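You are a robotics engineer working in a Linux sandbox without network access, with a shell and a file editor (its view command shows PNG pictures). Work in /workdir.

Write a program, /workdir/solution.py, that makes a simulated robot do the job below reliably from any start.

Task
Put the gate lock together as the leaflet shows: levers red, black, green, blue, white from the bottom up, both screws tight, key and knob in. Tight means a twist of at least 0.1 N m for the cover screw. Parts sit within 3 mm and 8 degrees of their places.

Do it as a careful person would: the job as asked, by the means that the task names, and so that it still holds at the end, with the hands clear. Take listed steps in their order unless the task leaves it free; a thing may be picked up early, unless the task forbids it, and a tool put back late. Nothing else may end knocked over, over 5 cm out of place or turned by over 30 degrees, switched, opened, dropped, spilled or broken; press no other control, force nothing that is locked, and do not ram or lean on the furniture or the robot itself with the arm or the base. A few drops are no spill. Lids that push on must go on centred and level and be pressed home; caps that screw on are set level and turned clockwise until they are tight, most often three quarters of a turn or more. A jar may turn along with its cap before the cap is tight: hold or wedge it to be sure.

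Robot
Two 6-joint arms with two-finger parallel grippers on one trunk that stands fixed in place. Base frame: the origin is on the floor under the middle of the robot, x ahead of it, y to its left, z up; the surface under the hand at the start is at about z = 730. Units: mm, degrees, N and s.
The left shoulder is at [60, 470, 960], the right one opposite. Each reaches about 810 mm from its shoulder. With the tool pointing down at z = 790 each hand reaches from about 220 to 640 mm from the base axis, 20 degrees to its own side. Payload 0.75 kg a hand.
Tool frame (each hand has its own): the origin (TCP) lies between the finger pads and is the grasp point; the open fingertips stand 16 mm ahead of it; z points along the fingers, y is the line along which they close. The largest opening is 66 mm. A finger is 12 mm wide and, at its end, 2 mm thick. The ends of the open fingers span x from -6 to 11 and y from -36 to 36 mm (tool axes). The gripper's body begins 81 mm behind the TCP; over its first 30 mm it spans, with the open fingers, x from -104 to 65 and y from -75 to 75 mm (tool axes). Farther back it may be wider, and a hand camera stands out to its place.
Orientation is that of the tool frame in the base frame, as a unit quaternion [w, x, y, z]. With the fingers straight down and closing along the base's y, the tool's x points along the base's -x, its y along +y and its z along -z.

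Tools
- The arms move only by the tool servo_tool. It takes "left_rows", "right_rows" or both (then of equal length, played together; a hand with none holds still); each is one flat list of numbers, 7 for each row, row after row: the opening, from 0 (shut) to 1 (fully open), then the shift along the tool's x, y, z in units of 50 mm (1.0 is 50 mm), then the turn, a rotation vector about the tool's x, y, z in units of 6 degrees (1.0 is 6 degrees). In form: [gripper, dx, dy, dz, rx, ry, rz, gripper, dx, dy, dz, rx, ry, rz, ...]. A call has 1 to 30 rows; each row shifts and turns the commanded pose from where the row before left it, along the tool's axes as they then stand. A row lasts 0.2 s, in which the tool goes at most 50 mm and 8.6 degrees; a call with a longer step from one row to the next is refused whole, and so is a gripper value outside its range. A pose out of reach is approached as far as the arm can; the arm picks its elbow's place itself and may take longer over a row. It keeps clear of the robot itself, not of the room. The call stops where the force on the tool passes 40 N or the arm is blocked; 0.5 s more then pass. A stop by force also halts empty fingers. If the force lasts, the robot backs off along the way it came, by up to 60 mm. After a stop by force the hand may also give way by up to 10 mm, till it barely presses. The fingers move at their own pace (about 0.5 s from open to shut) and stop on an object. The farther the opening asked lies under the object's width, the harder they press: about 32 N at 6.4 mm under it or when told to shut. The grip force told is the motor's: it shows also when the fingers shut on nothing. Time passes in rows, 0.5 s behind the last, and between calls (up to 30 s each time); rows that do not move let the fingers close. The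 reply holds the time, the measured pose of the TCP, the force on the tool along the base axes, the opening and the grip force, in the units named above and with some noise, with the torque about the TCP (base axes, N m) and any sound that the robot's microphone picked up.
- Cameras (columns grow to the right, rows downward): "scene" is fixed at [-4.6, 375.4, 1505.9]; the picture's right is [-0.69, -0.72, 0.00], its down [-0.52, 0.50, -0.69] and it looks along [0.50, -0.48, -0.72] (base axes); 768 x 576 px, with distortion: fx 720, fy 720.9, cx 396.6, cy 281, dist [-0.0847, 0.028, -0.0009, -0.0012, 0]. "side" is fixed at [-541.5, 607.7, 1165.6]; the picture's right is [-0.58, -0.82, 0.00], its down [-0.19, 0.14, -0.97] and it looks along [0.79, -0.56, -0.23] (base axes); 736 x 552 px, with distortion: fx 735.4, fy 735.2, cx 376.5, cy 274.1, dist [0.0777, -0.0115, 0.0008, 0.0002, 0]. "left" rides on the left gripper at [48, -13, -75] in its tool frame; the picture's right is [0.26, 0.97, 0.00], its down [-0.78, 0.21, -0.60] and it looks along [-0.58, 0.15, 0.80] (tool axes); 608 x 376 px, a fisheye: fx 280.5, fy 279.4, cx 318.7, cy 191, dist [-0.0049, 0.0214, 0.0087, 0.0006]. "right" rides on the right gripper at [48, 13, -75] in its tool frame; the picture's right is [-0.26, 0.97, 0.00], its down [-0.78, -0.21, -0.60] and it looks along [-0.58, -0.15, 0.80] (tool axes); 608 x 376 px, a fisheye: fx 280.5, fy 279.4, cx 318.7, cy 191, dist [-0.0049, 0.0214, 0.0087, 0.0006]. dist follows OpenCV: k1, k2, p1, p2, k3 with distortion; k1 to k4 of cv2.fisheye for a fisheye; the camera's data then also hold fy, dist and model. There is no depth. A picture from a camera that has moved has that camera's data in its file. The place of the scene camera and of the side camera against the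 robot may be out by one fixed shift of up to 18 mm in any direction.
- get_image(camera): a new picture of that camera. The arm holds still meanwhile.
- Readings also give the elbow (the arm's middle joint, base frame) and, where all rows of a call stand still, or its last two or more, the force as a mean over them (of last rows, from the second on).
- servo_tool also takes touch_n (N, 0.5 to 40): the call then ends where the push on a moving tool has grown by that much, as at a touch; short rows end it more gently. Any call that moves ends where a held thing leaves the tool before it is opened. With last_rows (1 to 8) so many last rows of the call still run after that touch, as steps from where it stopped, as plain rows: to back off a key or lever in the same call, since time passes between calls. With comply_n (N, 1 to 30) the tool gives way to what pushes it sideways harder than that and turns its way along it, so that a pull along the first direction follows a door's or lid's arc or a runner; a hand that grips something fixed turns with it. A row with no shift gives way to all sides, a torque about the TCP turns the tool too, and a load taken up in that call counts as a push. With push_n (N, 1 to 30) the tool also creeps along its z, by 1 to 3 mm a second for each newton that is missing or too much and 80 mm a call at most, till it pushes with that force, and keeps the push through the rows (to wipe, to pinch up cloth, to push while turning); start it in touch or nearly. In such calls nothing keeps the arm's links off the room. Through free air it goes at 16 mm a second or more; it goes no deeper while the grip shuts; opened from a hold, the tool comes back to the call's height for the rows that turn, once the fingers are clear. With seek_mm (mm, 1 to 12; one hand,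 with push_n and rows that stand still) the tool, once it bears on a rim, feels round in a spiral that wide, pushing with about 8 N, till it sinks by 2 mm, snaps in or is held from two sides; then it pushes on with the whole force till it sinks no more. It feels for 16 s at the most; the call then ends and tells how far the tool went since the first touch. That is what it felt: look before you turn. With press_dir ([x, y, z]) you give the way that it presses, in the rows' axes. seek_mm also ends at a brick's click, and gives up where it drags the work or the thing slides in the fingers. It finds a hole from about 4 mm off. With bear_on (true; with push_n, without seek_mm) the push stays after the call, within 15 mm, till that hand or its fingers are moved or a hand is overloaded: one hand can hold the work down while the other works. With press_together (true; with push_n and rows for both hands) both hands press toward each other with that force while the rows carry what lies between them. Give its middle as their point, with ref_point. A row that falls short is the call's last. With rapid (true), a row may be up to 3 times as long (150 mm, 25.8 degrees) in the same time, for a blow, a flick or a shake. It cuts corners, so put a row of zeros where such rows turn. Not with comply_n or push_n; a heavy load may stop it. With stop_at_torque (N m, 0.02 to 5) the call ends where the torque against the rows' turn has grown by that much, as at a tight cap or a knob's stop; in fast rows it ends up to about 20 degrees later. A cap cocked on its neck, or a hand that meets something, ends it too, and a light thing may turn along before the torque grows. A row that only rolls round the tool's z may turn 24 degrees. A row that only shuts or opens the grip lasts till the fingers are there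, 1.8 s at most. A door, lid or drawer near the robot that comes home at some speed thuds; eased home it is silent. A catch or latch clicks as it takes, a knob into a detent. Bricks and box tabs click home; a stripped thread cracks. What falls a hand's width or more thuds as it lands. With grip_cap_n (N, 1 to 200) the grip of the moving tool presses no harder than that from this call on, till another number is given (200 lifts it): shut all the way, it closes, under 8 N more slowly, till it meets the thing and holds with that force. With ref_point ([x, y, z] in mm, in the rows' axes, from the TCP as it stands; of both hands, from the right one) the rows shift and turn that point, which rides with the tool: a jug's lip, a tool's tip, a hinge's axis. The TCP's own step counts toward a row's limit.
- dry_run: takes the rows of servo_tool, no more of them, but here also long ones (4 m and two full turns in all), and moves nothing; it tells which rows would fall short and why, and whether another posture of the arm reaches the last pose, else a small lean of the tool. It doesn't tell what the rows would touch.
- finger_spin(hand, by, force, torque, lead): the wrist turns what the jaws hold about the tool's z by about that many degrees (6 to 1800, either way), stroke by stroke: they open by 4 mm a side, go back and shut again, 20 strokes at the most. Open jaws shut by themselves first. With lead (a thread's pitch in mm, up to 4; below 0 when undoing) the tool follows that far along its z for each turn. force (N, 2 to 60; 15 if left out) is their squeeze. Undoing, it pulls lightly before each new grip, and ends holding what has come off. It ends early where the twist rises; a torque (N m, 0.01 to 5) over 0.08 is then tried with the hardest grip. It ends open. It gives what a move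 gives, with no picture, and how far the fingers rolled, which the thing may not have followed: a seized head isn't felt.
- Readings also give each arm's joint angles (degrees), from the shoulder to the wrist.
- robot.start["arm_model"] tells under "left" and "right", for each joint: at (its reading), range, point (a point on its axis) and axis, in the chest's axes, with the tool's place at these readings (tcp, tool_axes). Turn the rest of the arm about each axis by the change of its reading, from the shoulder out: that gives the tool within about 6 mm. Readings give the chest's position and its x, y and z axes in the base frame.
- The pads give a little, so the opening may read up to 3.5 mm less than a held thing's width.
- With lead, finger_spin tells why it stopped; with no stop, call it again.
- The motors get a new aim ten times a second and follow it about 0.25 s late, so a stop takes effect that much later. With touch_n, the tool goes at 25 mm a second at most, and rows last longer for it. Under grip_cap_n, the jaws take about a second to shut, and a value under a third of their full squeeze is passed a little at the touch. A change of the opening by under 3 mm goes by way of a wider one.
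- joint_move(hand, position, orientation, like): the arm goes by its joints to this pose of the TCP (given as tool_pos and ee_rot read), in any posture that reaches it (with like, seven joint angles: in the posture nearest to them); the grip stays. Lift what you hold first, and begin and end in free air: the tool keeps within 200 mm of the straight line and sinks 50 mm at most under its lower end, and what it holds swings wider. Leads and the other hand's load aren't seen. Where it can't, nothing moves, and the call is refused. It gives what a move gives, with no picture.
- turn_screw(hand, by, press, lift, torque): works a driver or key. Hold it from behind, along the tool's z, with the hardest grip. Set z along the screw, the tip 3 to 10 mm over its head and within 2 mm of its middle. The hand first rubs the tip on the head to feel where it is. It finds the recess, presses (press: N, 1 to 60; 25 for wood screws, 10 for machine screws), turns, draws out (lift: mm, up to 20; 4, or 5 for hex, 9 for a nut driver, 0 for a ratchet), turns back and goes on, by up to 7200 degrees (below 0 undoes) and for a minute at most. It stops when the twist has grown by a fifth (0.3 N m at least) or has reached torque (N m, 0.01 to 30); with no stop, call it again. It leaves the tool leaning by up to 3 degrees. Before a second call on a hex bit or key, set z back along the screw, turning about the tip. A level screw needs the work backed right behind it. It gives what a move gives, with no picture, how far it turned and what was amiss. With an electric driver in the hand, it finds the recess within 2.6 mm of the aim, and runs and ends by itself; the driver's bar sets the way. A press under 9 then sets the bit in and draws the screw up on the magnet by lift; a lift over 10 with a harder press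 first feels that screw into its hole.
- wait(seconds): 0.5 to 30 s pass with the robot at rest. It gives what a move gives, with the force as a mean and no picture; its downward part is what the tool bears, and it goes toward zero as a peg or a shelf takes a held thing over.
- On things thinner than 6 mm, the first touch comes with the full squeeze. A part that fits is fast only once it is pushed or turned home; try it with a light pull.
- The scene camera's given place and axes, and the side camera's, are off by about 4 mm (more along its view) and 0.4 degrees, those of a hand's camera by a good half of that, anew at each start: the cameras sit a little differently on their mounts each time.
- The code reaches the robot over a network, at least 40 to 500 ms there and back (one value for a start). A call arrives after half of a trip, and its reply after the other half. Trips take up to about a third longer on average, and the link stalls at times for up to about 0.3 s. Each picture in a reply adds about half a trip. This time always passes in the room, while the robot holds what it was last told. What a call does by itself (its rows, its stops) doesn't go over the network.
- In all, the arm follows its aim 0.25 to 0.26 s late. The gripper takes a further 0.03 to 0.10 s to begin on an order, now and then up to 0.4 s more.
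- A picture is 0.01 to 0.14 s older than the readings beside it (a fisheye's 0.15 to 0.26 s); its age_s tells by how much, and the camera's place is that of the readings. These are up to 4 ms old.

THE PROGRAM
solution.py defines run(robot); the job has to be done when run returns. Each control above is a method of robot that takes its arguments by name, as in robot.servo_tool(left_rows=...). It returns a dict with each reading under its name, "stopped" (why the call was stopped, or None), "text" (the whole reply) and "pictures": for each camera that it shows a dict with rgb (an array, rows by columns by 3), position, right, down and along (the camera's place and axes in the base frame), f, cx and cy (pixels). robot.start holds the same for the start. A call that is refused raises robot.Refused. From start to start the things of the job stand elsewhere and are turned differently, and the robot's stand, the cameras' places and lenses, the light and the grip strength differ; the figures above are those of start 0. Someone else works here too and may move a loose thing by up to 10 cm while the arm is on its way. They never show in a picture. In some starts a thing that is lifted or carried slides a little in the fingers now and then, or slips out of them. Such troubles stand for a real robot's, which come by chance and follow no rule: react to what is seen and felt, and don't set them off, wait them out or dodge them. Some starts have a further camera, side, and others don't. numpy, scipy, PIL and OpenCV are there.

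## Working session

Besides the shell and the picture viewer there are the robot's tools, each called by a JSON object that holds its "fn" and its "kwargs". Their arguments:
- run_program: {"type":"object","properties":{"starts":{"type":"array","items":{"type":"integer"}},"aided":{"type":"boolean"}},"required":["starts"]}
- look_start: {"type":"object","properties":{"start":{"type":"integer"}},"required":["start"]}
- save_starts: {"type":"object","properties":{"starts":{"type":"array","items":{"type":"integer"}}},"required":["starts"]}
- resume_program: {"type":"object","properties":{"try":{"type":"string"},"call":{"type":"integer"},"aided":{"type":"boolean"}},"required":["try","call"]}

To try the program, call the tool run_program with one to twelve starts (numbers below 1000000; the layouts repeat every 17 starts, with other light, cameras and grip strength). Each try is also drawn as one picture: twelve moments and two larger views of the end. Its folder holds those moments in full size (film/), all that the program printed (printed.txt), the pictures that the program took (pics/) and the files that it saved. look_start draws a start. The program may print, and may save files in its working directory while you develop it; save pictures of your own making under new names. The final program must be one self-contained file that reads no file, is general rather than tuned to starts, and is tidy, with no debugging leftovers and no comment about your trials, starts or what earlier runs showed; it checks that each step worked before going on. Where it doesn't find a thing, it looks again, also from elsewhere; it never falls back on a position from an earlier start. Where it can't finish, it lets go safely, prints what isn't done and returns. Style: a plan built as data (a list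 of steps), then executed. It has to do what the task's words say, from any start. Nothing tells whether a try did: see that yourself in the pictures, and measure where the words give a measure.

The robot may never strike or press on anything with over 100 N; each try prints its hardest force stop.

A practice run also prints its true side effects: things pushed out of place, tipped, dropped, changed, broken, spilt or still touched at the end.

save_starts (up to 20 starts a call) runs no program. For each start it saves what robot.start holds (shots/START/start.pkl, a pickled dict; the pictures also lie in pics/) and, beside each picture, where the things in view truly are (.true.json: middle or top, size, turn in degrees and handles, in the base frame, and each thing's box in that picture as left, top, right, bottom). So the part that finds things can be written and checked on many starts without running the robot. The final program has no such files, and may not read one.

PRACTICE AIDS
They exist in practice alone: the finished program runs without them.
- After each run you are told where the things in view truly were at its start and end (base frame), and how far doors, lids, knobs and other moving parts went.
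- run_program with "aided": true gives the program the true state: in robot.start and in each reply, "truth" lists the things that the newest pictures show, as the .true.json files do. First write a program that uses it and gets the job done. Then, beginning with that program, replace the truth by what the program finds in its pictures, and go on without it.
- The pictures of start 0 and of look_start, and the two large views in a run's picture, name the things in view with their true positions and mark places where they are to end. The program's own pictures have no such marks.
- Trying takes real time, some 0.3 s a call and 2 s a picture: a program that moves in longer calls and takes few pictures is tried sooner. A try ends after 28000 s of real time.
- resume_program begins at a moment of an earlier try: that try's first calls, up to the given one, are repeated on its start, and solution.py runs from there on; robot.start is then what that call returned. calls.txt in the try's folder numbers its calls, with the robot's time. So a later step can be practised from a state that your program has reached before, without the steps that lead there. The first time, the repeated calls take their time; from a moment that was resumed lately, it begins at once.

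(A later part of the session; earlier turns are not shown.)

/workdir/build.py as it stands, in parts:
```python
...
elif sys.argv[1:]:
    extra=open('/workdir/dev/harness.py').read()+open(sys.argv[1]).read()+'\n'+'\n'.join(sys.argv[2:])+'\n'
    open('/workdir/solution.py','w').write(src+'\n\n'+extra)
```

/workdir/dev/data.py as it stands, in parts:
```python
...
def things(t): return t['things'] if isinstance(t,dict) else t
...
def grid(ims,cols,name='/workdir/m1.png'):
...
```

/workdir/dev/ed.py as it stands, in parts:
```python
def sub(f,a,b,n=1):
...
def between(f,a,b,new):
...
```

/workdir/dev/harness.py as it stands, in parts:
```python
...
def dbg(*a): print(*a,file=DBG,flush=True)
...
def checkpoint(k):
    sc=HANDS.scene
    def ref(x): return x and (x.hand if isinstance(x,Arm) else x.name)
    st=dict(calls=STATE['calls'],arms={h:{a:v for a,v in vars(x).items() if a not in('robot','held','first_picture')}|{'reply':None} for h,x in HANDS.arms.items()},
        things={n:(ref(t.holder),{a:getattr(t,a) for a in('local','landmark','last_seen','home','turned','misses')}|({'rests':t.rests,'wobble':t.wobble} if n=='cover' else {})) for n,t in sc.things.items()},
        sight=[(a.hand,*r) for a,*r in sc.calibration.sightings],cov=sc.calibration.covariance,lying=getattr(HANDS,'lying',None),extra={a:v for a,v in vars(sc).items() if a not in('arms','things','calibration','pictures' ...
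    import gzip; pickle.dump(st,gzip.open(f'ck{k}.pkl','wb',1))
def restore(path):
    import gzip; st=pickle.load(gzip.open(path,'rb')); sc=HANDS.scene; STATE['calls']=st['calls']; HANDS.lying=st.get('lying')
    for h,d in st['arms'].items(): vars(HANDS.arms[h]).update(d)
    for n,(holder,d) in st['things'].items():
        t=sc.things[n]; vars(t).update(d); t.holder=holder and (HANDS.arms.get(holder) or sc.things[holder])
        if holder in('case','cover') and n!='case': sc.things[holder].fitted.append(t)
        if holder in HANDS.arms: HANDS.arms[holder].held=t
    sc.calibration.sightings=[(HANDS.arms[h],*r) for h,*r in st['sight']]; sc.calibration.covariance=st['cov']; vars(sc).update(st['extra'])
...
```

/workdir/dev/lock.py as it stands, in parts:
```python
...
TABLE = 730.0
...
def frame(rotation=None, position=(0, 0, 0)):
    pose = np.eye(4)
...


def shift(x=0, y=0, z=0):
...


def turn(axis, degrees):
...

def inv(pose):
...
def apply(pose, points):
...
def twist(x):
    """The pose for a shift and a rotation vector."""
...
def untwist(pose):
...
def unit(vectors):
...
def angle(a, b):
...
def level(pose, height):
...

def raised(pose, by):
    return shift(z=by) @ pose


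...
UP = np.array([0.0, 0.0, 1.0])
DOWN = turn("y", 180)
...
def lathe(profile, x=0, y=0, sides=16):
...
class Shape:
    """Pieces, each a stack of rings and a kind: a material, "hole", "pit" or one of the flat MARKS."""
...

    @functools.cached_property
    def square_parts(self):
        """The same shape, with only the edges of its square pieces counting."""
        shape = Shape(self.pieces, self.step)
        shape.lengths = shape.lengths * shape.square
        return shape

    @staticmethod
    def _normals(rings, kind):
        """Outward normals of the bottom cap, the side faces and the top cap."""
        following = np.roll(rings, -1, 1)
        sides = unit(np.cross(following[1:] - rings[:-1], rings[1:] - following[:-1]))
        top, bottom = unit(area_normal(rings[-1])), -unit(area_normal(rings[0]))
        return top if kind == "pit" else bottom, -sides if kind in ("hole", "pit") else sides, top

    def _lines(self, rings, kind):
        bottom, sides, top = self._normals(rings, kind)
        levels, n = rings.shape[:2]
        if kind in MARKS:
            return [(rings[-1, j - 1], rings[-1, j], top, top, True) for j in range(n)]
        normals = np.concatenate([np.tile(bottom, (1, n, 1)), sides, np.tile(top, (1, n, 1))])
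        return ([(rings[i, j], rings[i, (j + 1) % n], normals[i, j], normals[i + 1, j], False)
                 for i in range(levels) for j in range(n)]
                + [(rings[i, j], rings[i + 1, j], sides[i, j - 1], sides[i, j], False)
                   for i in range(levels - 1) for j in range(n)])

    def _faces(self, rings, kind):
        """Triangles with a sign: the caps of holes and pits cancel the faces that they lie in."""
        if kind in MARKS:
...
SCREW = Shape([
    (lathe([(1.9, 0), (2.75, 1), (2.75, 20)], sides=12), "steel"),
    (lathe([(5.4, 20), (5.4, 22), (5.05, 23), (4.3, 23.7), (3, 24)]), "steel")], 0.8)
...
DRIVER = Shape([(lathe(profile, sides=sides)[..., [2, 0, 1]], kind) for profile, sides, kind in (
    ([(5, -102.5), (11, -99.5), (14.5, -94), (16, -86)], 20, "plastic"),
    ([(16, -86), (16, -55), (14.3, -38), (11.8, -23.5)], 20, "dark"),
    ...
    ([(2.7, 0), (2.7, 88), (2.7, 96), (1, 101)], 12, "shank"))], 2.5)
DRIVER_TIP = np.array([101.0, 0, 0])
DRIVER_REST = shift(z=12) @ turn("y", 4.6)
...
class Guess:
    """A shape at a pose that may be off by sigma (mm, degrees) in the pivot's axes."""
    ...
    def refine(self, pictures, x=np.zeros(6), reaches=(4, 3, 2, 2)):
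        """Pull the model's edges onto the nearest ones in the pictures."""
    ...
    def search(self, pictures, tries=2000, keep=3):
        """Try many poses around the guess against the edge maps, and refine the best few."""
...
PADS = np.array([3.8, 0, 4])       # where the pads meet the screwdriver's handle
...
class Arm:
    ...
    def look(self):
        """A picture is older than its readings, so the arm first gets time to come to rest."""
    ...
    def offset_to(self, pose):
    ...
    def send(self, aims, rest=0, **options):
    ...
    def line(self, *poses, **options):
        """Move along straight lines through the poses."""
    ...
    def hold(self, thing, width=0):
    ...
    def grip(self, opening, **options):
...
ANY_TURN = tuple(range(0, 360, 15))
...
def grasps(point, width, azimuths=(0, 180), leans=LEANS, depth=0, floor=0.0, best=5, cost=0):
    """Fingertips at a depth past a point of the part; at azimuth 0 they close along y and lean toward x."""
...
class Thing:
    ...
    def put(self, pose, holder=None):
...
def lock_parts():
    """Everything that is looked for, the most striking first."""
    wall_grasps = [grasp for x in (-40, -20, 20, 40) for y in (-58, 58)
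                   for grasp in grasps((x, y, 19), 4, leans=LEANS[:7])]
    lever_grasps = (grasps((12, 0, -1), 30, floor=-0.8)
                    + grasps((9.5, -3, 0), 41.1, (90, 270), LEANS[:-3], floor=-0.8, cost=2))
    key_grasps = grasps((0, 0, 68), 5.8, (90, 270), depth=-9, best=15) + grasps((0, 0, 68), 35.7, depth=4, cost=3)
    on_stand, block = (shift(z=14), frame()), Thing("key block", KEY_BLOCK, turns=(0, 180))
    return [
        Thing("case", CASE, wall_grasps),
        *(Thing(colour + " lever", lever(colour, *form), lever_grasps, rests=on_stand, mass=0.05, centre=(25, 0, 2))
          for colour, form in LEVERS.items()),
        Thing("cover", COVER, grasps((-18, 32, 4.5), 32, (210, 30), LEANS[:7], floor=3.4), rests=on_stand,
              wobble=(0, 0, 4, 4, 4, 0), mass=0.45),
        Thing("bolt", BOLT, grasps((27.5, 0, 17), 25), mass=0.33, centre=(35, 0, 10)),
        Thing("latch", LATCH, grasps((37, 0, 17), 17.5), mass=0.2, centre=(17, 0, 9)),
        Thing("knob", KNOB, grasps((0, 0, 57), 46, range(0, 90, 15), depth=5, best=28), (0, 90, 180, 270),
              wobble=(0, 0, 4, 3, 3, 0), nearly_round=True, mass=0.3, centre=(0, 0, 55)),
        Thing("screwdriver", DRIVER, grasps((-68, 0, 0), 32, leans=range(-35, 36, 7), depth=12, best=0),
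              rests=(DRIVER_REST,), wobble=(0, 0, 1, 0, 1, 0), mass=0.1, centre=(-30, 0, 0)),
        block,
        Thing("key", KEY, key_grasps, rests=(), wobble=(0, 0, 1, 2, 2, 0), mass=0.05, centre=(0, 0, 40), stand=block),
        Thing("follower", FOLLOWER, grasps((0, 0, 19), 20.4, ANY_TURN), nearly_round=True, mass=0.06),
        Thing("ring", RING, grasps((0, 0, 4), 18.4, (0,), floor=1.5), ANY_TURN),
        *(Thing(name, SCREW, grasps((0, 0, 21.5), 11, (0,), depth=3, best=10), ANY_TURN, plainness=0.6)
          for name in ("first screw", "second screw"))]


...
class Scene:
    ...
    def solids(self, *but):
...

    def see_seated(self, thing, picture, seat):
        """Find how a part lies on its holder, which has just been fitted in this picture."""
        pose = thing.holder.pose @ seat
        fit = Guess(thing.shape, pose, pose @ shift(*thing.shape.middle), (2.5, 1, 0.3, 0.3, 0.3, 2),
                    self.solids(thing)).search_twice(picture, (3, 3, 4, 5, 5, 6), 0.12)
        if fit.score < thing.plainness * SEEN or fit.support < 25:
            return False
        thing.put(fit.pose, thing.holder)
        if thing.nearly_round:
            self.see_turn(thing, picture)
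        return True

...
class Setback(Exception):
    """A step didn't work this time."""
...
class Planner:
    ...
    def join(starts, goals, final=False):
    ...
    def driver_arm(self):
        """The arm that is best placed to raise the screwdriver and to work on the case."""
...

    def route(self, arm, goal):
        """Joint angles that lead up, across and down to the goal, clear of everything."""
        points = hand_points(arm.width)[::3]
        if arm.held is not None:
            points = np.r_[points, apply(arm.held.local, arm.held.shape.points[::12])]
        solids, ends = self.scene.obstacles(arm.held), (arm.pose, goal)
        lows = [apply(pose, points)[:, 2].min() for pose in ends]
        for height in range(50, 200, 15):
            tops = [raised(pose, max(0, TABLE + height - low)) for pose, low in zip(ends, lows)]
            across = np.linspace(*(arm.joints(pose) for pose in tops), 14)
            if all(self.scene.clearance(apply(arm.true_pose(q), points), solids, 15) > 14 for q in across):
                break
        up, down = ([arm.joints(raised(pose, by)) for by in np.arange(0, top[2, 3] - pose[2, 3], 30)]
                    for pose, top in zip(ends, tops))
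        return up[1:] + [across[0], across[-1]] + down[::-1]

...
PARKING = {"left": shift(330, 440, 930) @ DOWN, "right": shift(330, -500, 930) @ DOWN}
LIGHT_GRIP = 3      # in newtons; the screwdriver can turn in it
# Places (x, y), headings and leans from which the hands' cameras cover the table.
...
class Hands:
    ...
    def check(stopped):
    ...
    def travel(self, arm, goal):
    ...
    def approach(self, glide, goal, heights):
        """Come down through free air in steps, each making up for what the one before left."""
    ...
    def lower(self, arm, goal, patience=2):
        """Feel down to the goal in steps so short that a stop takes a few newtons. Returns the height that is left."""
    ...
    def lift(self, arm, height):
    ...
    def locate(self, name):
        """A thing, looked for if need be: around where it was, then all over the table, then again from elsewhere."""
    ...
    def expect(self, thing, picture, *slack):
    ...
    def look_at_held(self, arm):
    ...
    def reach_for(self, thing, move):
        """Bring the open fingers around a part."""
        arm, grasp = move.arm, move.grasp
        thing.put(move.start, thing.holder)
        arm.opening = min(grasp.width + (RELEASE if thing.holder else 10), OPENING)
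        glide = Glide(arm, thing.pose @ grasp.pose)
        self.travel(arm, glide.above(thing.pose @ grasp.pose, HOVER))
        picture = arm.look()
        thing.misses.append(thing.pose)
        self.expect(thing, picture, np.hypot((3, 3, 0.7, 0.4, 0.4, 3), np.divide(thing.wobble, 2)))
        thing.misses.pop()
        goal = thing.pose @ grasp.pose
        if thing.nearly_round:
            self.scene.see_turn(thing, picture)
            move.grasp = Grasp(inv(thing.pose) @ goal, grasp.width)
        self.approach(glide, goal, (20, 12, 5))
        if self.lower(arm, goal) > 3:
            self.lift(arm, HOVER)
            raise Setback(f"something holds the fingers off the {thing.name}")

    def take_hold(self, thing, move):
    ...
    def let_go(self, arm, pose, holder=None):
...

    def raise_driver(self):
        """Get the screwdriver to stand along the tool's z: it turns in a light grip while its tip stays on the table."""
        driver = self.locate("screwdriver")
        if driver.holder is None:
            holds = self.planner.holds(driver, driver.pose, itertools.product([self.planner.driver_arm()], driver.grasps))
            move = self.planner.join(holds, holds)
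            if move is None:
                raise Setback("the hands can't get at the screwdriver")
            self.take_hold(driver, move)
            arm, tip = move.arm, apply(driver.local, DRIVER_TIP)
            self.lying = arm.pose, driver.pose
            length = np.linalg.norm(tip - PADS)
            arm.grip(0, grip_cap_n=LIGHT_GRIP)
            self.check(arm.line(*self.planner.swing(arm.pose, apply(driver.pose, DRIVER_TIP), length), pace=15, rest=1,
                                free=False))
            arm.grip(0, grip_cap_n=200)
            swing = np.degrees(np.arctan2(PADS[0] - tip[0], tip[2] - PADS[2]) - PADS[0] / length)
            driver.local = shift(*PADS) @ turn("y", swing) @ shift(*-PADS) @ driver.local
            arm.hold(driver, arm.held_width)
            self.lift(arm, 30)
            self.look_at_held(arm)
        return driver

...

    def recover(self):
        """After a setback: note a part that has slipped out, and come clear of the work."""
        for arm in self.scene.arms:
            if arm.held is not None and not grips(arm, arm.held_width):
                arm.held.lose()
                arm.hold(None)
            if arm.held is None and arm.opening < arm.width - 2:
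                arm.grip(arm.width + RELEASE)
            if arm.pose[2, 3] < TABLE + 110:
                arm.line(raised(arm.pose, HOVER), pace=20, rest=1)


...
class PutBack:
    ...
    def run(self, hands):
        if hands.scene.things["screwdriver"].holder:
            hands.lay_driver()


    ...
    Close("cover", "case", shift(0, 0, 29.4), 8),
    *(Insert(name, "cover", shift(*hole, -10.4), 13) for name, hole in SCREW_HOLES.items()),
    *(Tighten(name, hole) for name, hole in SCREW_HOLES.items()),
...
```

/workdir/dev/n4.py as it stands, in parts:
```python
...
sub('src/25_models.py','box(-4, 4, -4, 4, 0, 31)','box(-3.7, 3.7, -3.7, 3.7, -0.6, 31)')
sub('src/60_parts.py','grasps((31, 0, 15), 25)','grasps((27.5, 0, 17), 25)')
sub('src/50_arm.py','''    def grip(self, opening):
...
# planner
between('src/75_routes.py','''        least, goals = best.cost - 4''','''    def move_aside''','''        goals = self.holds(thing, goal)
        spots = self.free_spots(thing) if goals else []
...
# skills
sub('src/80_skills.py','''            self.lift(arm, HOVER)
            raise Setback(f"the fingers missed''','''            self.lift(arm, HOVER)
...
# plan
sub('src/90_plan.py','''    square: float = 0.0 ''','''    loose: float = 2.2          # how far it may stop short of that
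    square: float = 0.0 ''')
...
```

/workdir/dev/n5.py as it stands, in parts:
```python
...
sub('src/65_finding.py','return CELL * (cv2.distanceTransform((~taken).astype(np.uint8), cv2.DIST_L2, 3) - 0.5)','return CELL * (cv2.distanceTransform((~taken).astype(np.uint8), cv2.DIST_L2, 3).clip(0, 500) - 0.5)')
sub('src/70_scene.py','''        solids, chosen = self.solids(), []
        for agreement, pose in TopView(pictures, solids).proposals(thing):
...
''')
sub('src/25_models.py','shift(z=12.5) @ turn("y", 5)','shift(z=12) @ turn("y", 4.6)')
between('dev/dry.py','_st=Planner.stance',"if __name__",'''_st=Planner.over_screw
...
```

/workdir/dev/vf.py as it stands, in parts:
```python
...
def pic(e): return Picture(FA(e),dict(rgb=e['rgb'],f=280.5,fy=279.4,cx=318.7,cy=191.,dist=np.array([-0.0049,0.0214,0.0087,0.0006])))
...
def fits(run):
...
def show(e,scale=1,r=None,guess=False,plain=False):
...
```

```bash
cd /workdir/dev; export OMP_NUM_THREADS=1; python3 vf.py 047_start69 66,69p,69,70; cp ../m1.png ../m2.png; python3 - <<'E'
from vf import *
a=fits('047_start69'); b=fits('047_start72'); c=fits('047_start70')
grid([show(a[66]),show(a[69]),show(a[70]),show(b[66]),show(b[71]),show(b[73]),show(c[36]),show(c[38]),show(c[42])],3)
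E
```

```text
(no output)
```

View /workdir/m1.png

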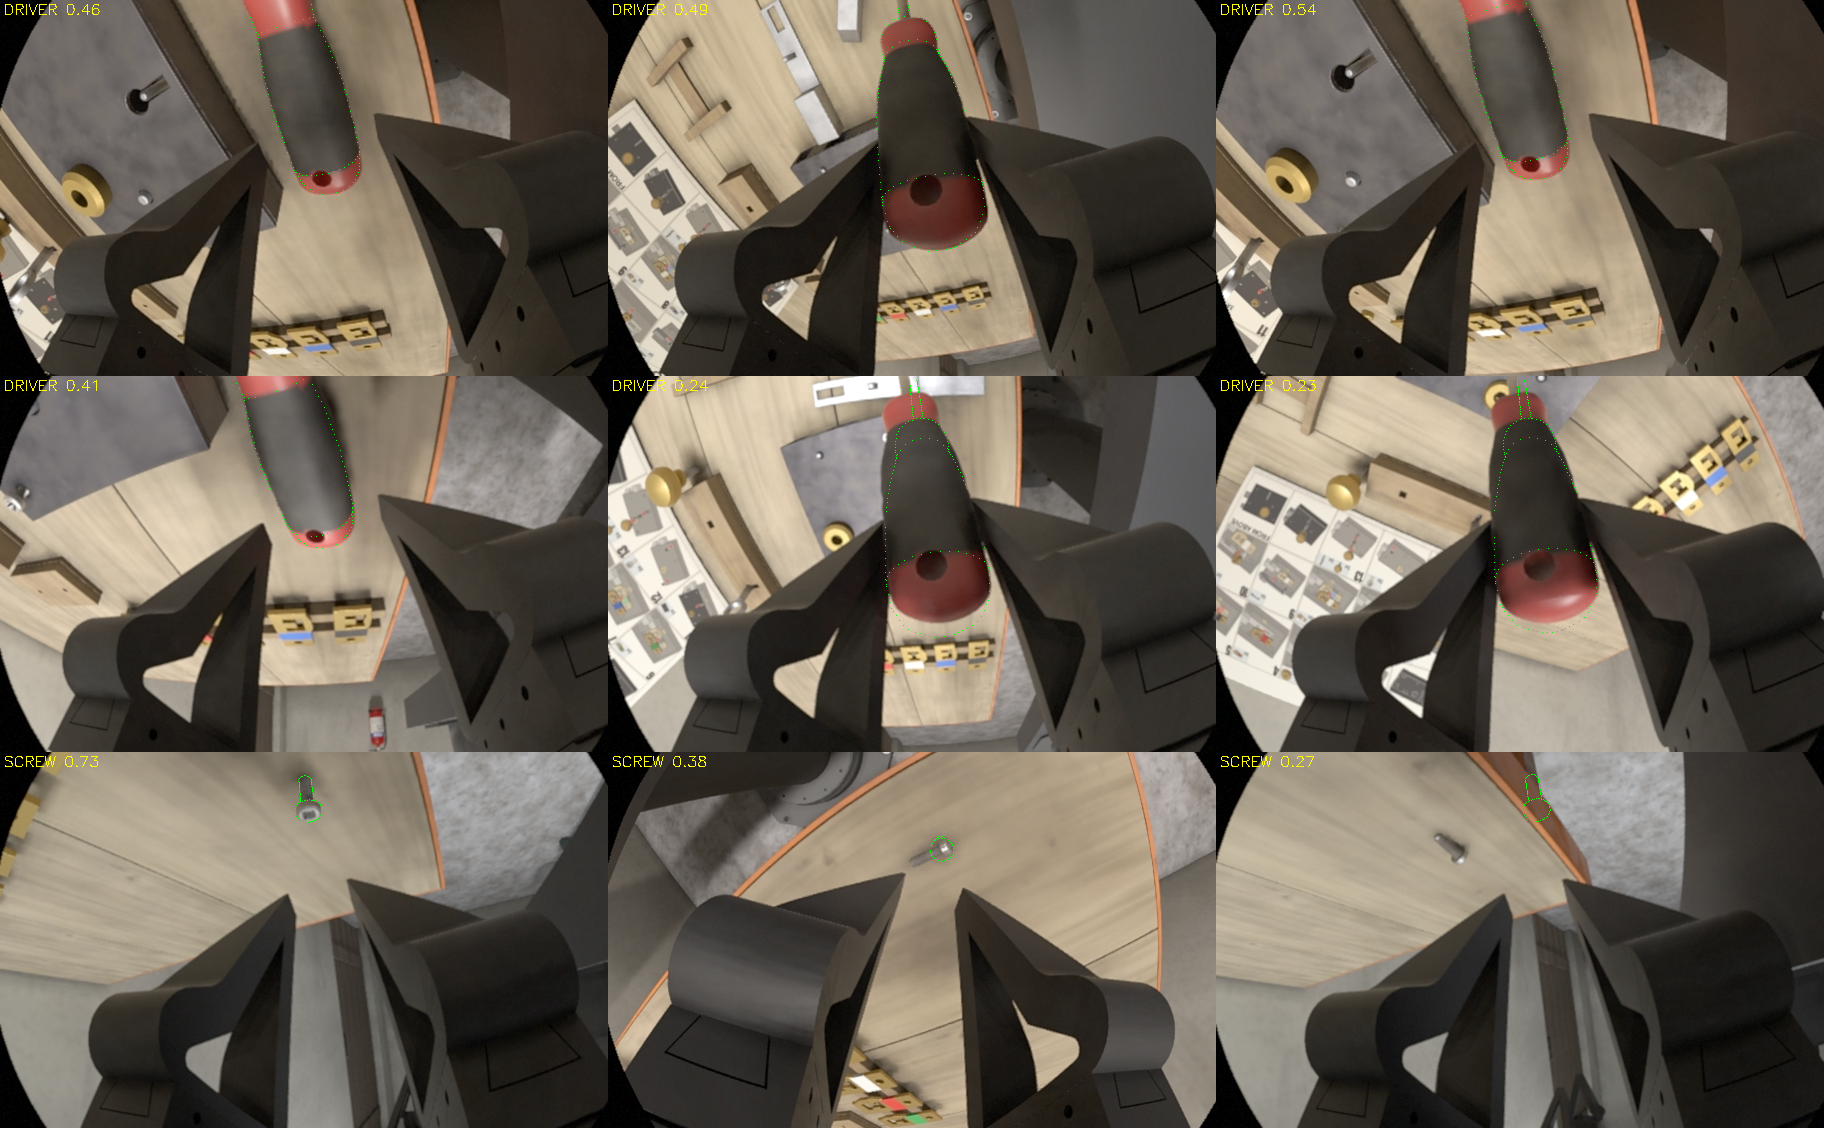

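```bash
cd /workdir/dev; export OMP_NUM_THREADS=1; python3 - <<'E'
from vf import *
a=fits('047_start69'); b=fits('047_start72'); c=fits('047_start70')
def crop(e,s,x0,y0,w,h,**k): return show(e,s,**k)[y0*s:(y0+h)*s,x0*s:(x0+w)*s]
grid([crop(a[66],3,210,0,200,260),crop(a[69],3,210,0,200,260),crop(b[69],3,210,0,200,260),crop(a[70],3,210,0,200,260),crop(c[36],10,278,10,60,78),crop(c[42],10,200,60,60,78)],3)
E
grep -n "" ../runs/047_start70/calls.txt | sed -n 86,98p | cut -c1-200; ls ../runs/047_start70/film
```

```text
86:86 173.9 s servo_tool
87:87 174.6 s get_image
88:88 179.7 s servo_tool
89:89 180.4 s get_image
90:90 181.8 s servo_tool
91:91 182.8 s servo_tool
92:92 183.8 s servo_tool
93:93 184.8 s servo_tool
94:94 186.2 s servo_tool
95:95 187.4 s servo_tool
96:96 189.0 s servo_tool
97:97 190.4 s servo_tool
98:98 196.4 s servo_tool
00_0s.png
01_21s.png
02_73s.png
03_91s.png
04_114s.png
05_135s.png
06_169s.png
07_201s.png
08_263s.png
09_312s.png
10_390s.png
11_437s.png
```

View /workdir/m1.png

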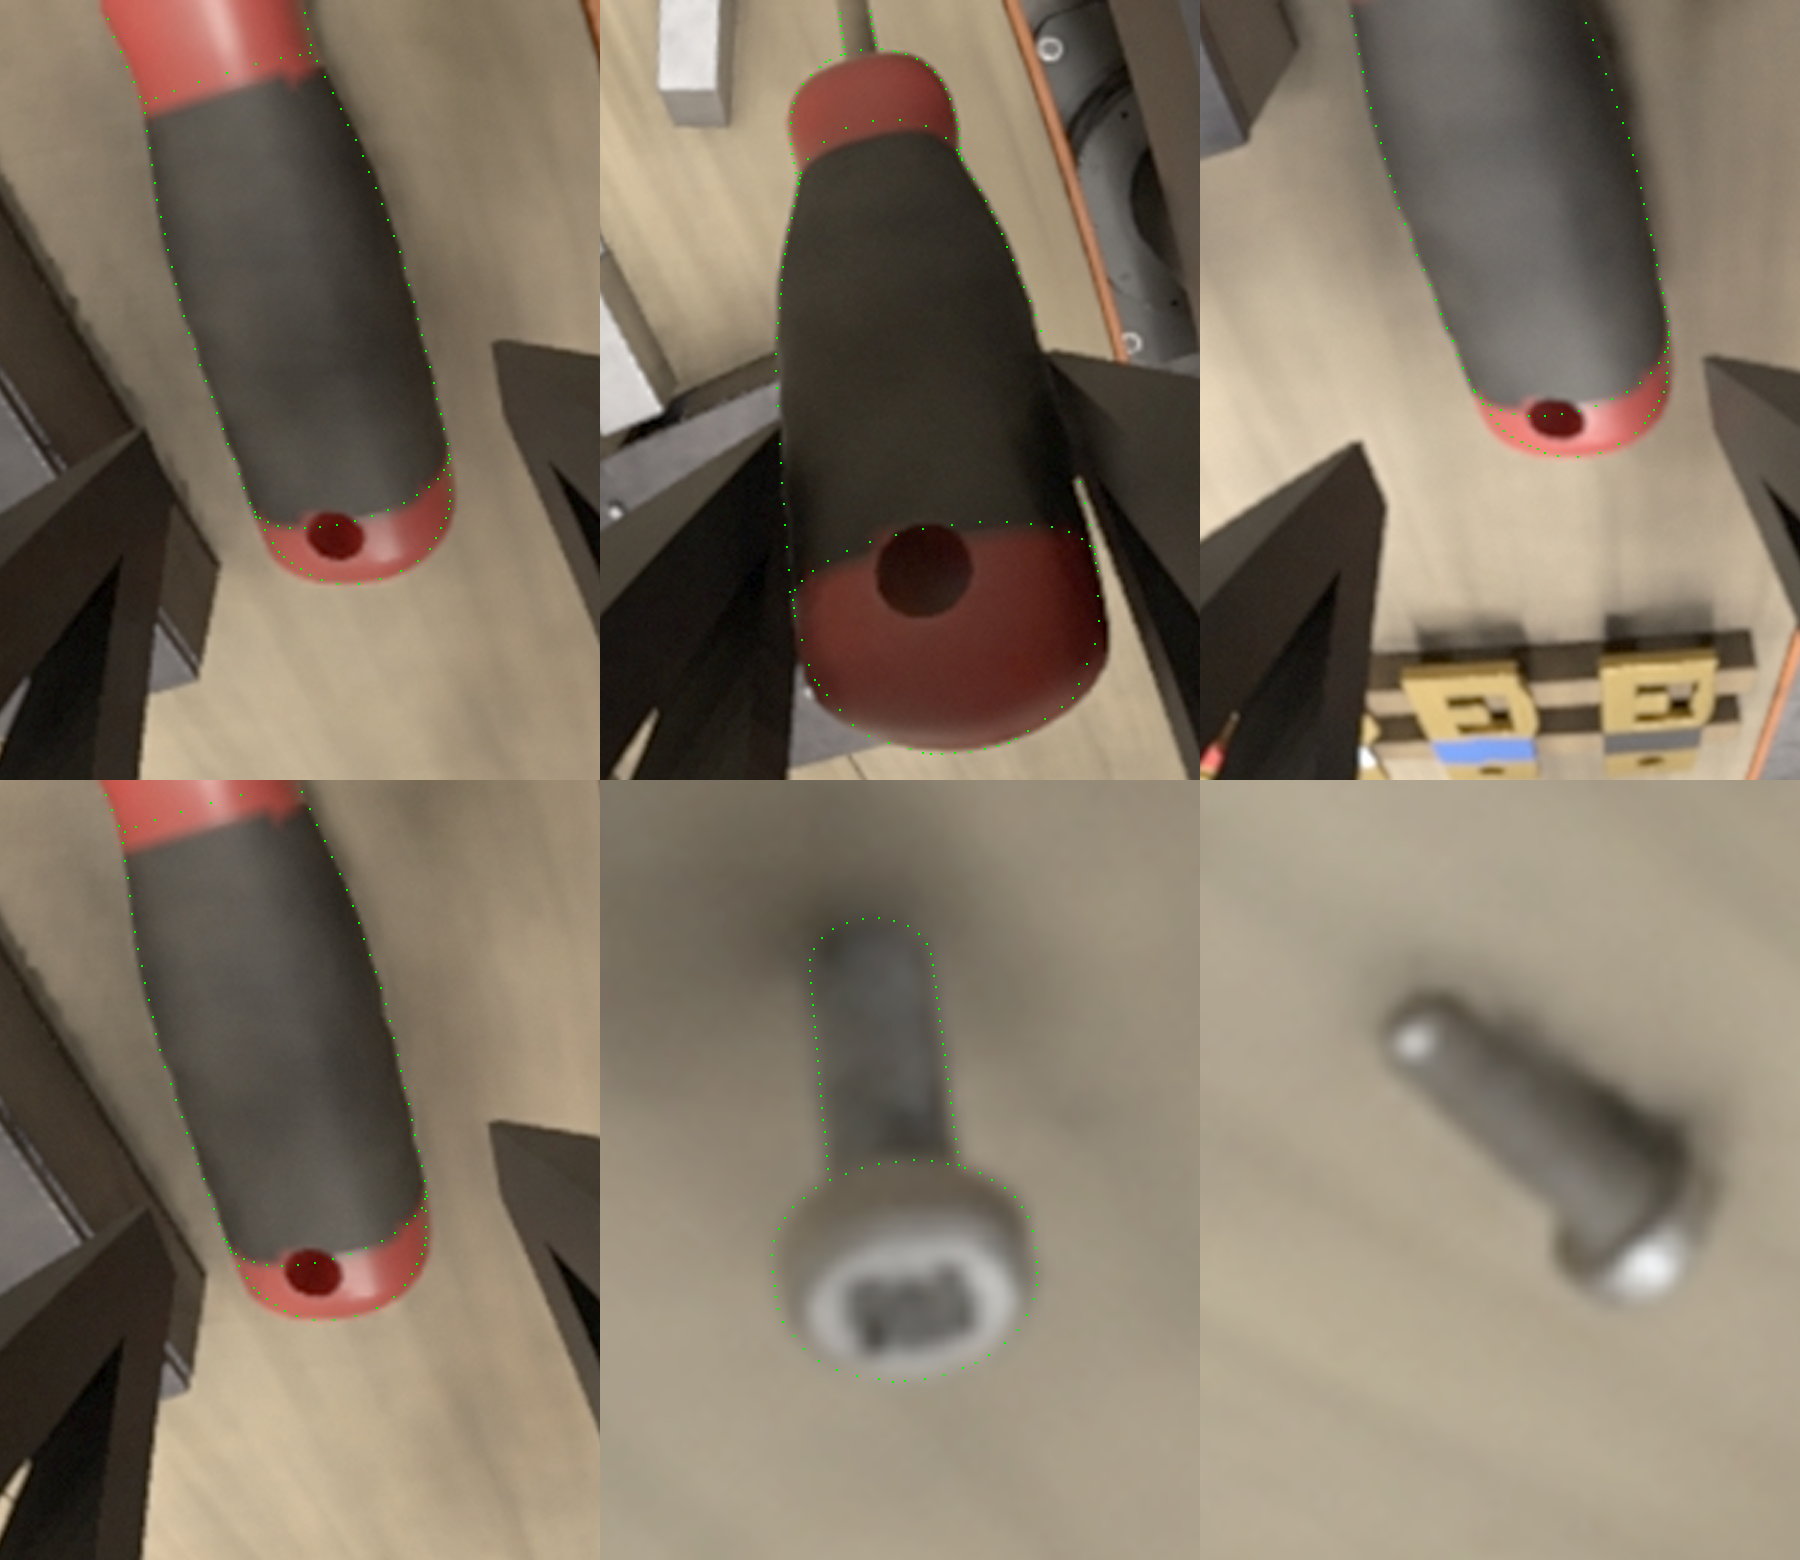

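```bash
cd /workdir/dev; export OMP_NUM_THREADS=1; cat > n6.py <<'E'
from vf import *
a=fits('047_start69'); b=fits('047_start72')
E=[a[66],a[69],a[70],b[66],b[69],b[78]]; P=[pic(e) for e in E]; poses=[e['fit'] for e in E]
def mk(p):
    return Shape([(lathe(profile, sides=sides)[..., [2, 0, 1]], kind) for profile, sides, kind in (
    ([(p[0], -102.5), (p[1], -99.5), (p[2], -94), (p[3], p[4])], 20, "plastic"),
    ([(p[3], p[4]), (p[12],-70),(p[5], -55), (p[6], -40), (p[7], p[8])], 20, "dark"),
    ([(p[7], p[8]), (p[9], -12), (p[10], -6), (p[11], -2), (6, 0)], 20, "plastic"),
    ([(p[13], 0), (p[13], 96), (1, 101)], 12, "shank"))], 2.5)
p=np.array([5,11,14.5,16,-86,16.2,14.5,11.9,-26,12.7,12.3,10,16.2,2.7])
def sc(p,keep=False):
    sh=mk(p); t=[]
    for k,(pc,T) in enumerate(zip(P,poses)):
        f=Guess(sh,T,T@shift(-60),(2,2,2,.1,2,2)).refine([pc],reaches=(4,3,2,2) if keep else (2,2))
        if keep: poses[k]=f.pose
        t.append(f.score)
    if keep: print(np.round(t,2),p)
    return np.mean(t)
sc(p,1)
for step in (.6,.3,.2):
    best=sc(p,1)
    for i in range(len(p)):
        for s in (step,-step):
            while 1:
                q=p.copy(); q[i]+=s; v=sc(q)
                if v>best+.001: p,best=q,v
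                else: break
sc(p,1)
E
time python3 n6.py
```

```text
[0.52 0.46 0.55 0.37 0.52 0.5 ] [  5.   11.   14.5  16.  -86.   16.2  14.5  11.9 -26.   12.7  12.3  10.   16.2   2.7]
[0.53 0.46 0.55 0.5  0.51 0.49] [  5.   11.   14.5  16.  -86.   16.2  14.5  11.9 -26.   12.7  12.3  10.   16.2   2.7]
[0.67 0.53 0.72 0.64 0.6  0.62] [  5.6  11.6  15.7  16.  -86.   15.6  15.1  12.5 -25.4  12.1  12.9  10.   16.2   2.7]
[0.7  0.54 0.74 0.66 0.66 0.66] [  5.3  11.6  15.7  16.  -86.   15.9  15.1  12.5 -25.4  12.1  12.9  10.   15.9   2.7]
[0.72 0.53 0.75 0.66 0.66 0.65] [  5.5  11.8  15.7  16.  -85.8  15.9  15.1  12.5 -25.4  12.1  12.9  10.   15.9   2.7]
real	0m4.316s
user	0m4.119s
sys	0m0.088s
```

```bash
cd /workdir/dev; cat > n7.py <<'E'
from ed import *
between('src/25_models.py','    ([(5, -102.5)','DRIVER_TIP','''    ([(5.5, -102.5), (11.8, -99.5), (15.7, -94), (16, -86)], 20, "plastic"),
    ([(16, -86), (15.9, -55), (15.1, -40), (12.5, -25.4)], 20, "dark"),
    ([(12.5, -25.4), (12.2, -12), (12.9, -6), (10, -2), (6, 0)], 20, "plastic"),
    ([(2.7, 0), (2.7, 96), (1, 101)], 12, "shank"))], 2.5)
''')
sub('src/60_parts.py','grasps((-68, 0, 0), 32,','grasps((-74, 0, 0), 32,')
sub('src/60_parts.py','''        *(Thing(name, SCREW, grasps((0, 0, 21.5), 11, (0,), depth=3, best=10), ANY_TURN, plainness=0.6)''','''        *(Thing(name, SCREW, grasps((0, 0, 21.5), 11, (0,), depth=6, best=10), ANY_TURN, plainness=0.6)''')
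sub('src/90_plan.py','shift(*hole, -10.4), 13)','shift(*hole, -10.4), 13, drop=2.5)')
sub('src/80_skills.py','''        self.approach(glide, goal, (20, 12, 5))
''','''        self.approach(glide, goal, [20])
        if thing.shape.radius < 20:
            self.expect(thing, arm.look(), (1.5, 1.5, 0.7, 0.3, 0.3, 1))
            goal = shift(*apply(thing.pose @ inv(move.grasp.pose @ inv(goal) @ thing.pose @ grasp.pose), (0, 0, 0)) * 0) @ goal
        self.approach(glide, goal, (12, 5))
''' if 0 else '''        self.approach(glide, goal, [20])
        if thing.shape.radius < 20:
            before = thing.pose
            self.expect(thing, arm.look(), (1.5, 1.5, 0.7, 0.3, 0.3, 1))
            goal = shift(*(thing.pose - before)[:3, 3]) @ goal
        self.approach(glide, goal, (12, 5))
''')
sub('src/70_scene.py','''    def see_seated(''','''    def see_swing(self, thing, picture):
        """Find how far a held part has swung about the pads."""
        pads = picture.tool @ shift(*PADS)
        fits = [Guess(thing.shape, pads @ turn("y", degrees) @ shift(*-PADS) @ thing.local, pads, (2, 0.4, 2, 1, 4, 1),
                      self.solids(thing)).search([picture], 500, keep=1) for degrees in range(-140, 141, 10)]
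        thing.put(max(fits, key=lambda fit: fit.support - 0.2 * fit.length).pose, picture.arm)
        picture.arm.hold(thing, picture.arm.held_width)

    def see_seated(''')
between('src/75_routes.py','''    @staticmethod
    def swing(''','''    def route(''','''    @staticmethod
    def swing(tool, tip, spot, shortened):
        """Poses of the hand that turn it upright over a spot, where the screwdriver's tip is to stay.

        The tip is given in the tool's axes. The way is shortened from one length to another, to keep the tip pressed on.
        """
        length = np.linalg.norm(tip - PADS)
        start, end = unit(tip - PADS), unit(length * UP - PADS)
        lean = untwist(inv(tool) @ upright(tool))[3:]
        return [shift(*spot) @ frame(tool[:3, :3]) @ twist(np.r_[0, 0, 0, k * lean])
                @ shift(*-PADS - (length - np.interp(k, (0, 1), shortened)) * unit((1 - k) * start + k * end))
                for k in np.linspace(0, 1, 2 + int(angle(start, end) / 7))]

''')
sub('src/10_geometry.py','''def raised(''','''def upright(tool):
    """The same pose of a hand, pointing straight down."""
    return level(tool @ inv(DOWN), tool[2, 3]) @ DOWN


def raised(''')
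between('src/80_skills.py','    def raise_driver','    def recover','''    def take_driver(self, driver):
        """Pick the screwdriver up by its butt, and let it swing down in a light grip."""
        holds = self.planner.holds(driver, driver.pose, itertools.product([self.planner.driver_arm()], driver.grasps))
        move = self.planner.join(holds, holds)
        if move is None:
            raise Setback("the hands can't get at the screwdriver")
        self.take_hold(driver, move)
        arm, driver.home = move.arm, driver.pose
        self.driver_hold = arm.pose
        self.lift(arm, 30)
        self.travel(arm, frame(upright(arm.pose)[:3, :3], apply(driver.home, DRIVER_TIP / 2) + 200 * UP))
        arm.grip(0, grip_cap_n=LIGHT_GRIP)
        arm.send([], rest=6)
        arm.grip(0, grip_cap_n=200)
        self.scene.see_swing(driver, arm.look())

    def straighten(self, arm, driver):
        """Press the screwdriver's tip on the table, and bring the tool's axis over it."""
        tip, spot = apply(driver.local, DRIVER_TIP), apply(driver.home, DRIVER_TIP / 2)
        spot[2] = TABLE
        slant = math.degrees(math.atan2(*(tip - PADS)[::2]))
        tool = upright(self.driver_hold) @ turn("y", np.clip(slant, -10, 10) - slant)
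        path = self.planner.swing(tool, tip, spot, (3, 4))
        self.travel(arm, raised(path[0], 20))
        self.check(arm.line(raised(path[0], 8)))
        if VARIANT:
            arm.grip(0, grip_cap_n=3)
        self.lower(arm, path[0], 1)
        self.check(arm.line(*path, pace=3, rest=1, free=False))
        dbg('  swung', -arm.offset_to(path[-1]), arm.force)
        arm.grip(0, grip_cap_n=200)
        self.lift(arm, 25)
        self.scene.see_swing(driver, arm.look())

    def raise_driver(self):
        """Get the screwdriver into a hand, standing along the tool's z."""
        driver = self.locate("screwdriver")
        if driver.holder is None:
            self.take_driver(driver)
        for _ in range(4):
            self.look_at_held(driver.holder)
            dbg('  tip', apply(driver.local, DRIVER_TIP), driver.local[:3, 0])
            if abs(apply(driver.local, DRIVER_TIP)[0]) < 1.5:
                return driver
            self.straighten(driver.holder, driver)
        raise Setback("the screwdriver won't stand straight in the hand")

    def lay_driver(self, driver):
        """Set the screwdriver's tip where it lay, and lower the handle in a light grip."""
        arm, tool = driver.holder, self.driver_hold
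        spot = apply(driver.home, DRIVER_TIP)
        lying = PADS + unit(apply(inv(tool), spot) - PADS) * np.linalg.norm(apply(driver.local, DRIVER_TIP) - PADS)
        path = self.planner.swing(tool, lying, spot, (0, 3))[::-1]
        self.travel(arm, raised(path[0], 20))
        self.check(arm.line(raised(path[0], 8)))
        arm.grip(0, grip_cap_n=3)
        self.check(arm.line(*path[:-1], raised(path[-1], 5), pace=15, rest=1, free=False))
        self.lower(arm, path[-1])
        self.let_go(arm, driver.home)
        arm.grip(arm.opening, grip_cap_n=200)
        self.expect(driver, arm.look(), (8, 8, 1, 0.3, 1, 4))

''')
sub('src/80_skills.py','LIGHT_GRIP = 3 ','LIGHT_GRIP = 1 ')
sub('src/90_plan.py','''        if hands.scene.things["screwdriver"].holder:
            hands.lay_driver()''','''        driver = hands.scene.things["screwdriver"]
        if driver.holder:
            hands.lay_driver(driver)''')
sub('dev/harness.py',"lying=getattr(HANDS,'lying',None)","lying=getattr(HANDS,'driver_hold',None)")
sub('dev/harness.py',"HANDS.lying=st","HANDS.driver_hold=st")
sub('dev/harness.py',"FAILS=1","FAILS=1; VARIANT=0")
E
python3 n7.py; cd ..; grep -n "STEP 14" runs/047_start69/dbg.txt runs/047_start72/dbg.txt; sed -n 130,134p runs/047_start69/calls.txt; python3 build.py dev/x0.py "STEPS=[14,15,16,17,18]" "LIMIT=20" "ATTEMPTS=2" "RESUME='/workdir/runs/047_start69/ck14.pkl'"; cd dev; OMP_NUM_THREADS=1 python3 - <<'E'
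import lock; lock.VARIANT=0
import sys; sys.argv=['','1,4','q']
import dry
E
```

```text
runs/047_start69/dbg.txt:148:STEP 14 tighten the first screw call 132 t 227.8 wall 321
runs/047_start72/dbg.txt:154:STEP 14 tighten the first screw call 131 t 200.4 wall 303
130 226.3 s servo_tool
131 227.8 s servo_tool
132 228.4 s get_image
133 231.4 s servo_tool
134 232.0 s get_image
```

{"fn": "resume_program", "kwargs": {"try": "047_start69", "call": 132, "aided": true}}

```text
start 69: the program ran to its end; ended at 270 s after 24 calls; force stops 0; side effects: lk driver on the floor; picture: runs/048_start69/film.png
truly, at the start (base frame, mm): lock case middle [408.0, -64.0, 748.0], turned -86.0 degrees; dead bolt middle [362.0, -250.0, 742.0], turned 89.0 degrees; brass ward ring middle [570.0, 152.0, 734.0], turned 164.0 degrees; red-marked lock lever middle [447.0, 190.0, 746.0], turned -90.0 degrees; black-marked lock lever middle [293.0, 190.0, 746.0], turned -90.0 degrees; green-marked lock lever middle [500.0, 190.0, 746.0], turned -90.0 degrees; blue-marked lock lever middle [344.0, 190.0, 746.0], turned -90.0 degrees; white-marked lock lever middle [394.0, 190.0, 746.0], turned -90.0 degrees; bevelled latch middle [276.0, -320.0, 742.0], turned 64.0 degrees; brass follower middle [427.0, 281.0, 743.0], turned 91.0 degrees; lock cover plate middle [517.0, -306.0, 751.0], turned -88.0 degrees; gate key middle [527.0, -33.0, 779.0], turned -92.0 degrees; brass door knob middle [556.0, -79.0, 767.0], turned 178.0 degrees; cover screw middle [269.0, 35.0, 742.0], turned -116.0 degrees; cover screw middle [254.0, 125.0, 742.0], turned -74.0 degrees; lever rest middle [395.0, 190.0, 737.0], turned -90.0 degrees
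truly, at the end (base frame, mm): lock case middle [355.0, -83.0, 748.0], turned -87.0 degrees; dead bolt middle [362.0, -250.0, 742.0], turned 89.0 degrees; brass ward ring middle [570.0, 152.0, 734.0], turned 164.0 degrees; red-marked lock lever middle [447.0, 190.0, 746.0], turned -90.0 degrees; black-marked lock lever middle [293.0, 190.0, 746.0], turned -90.0 degrees; green-marked lock lever middle [500.0, 190.0, 746.0], turned -90.0 degrees; blue-marked lock lever middle [344.0, 190.0, 746.0], turned -90.0 degrees; white-marked lock lever middle [394.0, 190.0, 746.0], turned -90.0 degrees; bevelled latch middle [276.0, -320.0, 742.0], turned 64.0 degrees; brass follower middle [386.0, -60.0, 747.0], turned -87.0 degrees; lock cover plate middle [356.0, -83.0, 767.0], turned -87.0 degrees; gate key middle [527.0, -33.0, 779.0], turned -92.0 degrees; brass door knob middle [556.0, -79.0, 767.0], turned 178.0 degrees; cover screw middle [315.0, -151.0, 761.0], turned -121.0 degrees; cover screw middle [395.0, -13.0, 761.0], turned -56.0 degrees; lever rest middle [395.0, 190.0, 737.0], turned -90.0 degrees
tighten the first screw: the screwdriver doesn't show between the fingers
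tighten the first screw: the arm didn't follow
FAILED 14 from call 132
end 154 263.0
take the hands clear: the arm didn't follow
take the hands clear: the arm didn't follow
cpu 5 MB 169
```

```bash
cd /workdir; cat runs/048_start69/dbg.txt | cut -c1-250
```

```text
STEP 14 tighten the first screw call 132 t 228.4 wall 170
   #0 c134 DRIVER 0.72/332 [ 1.62 -0.79  0.17 -0.    0.08  0.17]
   #1 c134 DRIVER 0.72/331 [ 1.62 -0.81  0.18 -0.01  0.07  0.16]
  approach 20 [-1.37  1.11  0.35] [-0.38  0.13 -0.07]
  approach 5 [1.06 1.55 0.72] [ 0.02 -0.06  0.3 ]
  lower [-1.84  0.46 -0.64] [-0.2  1.2  0.7]
  reach [-1.84  0.46 -0.64]
  grip right 0 -> 32.0 29.2
  !! servo_tool 143 stopped in row 1 (right hand): the held thing left the tool; the commanded pose is now the measured one ["right joints allow a turn about the tool's z of: [200.0, -140.0]", 'stopped in row 1 (right hand): the held thing left the t
  grip right 0 -> 22.0 0.0
  grip right 0 -> 0.0 19.9
   #2 c147 DRIVER 0.15/24 [-0.31  0.04 -0.05  0.21  0.32  0.06]
   #3 c147 DRIVER 0.21/28 [-1.37  0.1   0.97  1.19  0.17 -0.11]
  SETBACK 147 the screwdriver doesn't show between the fingers
  find screwdriver True [190.04 -74.76 741.96   3.85   3.65 -85.06]
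  SETBACK 154 the arm didn't follow
  TRUE 14 first screw [array([  65.8,  -43.5,   31. , -121. ]), array([-67.8,  43.6,  31. , -56. ])]
  SETBACK 155 the arm didn't follow
  SETBACK 156 the arm didn't follow
```

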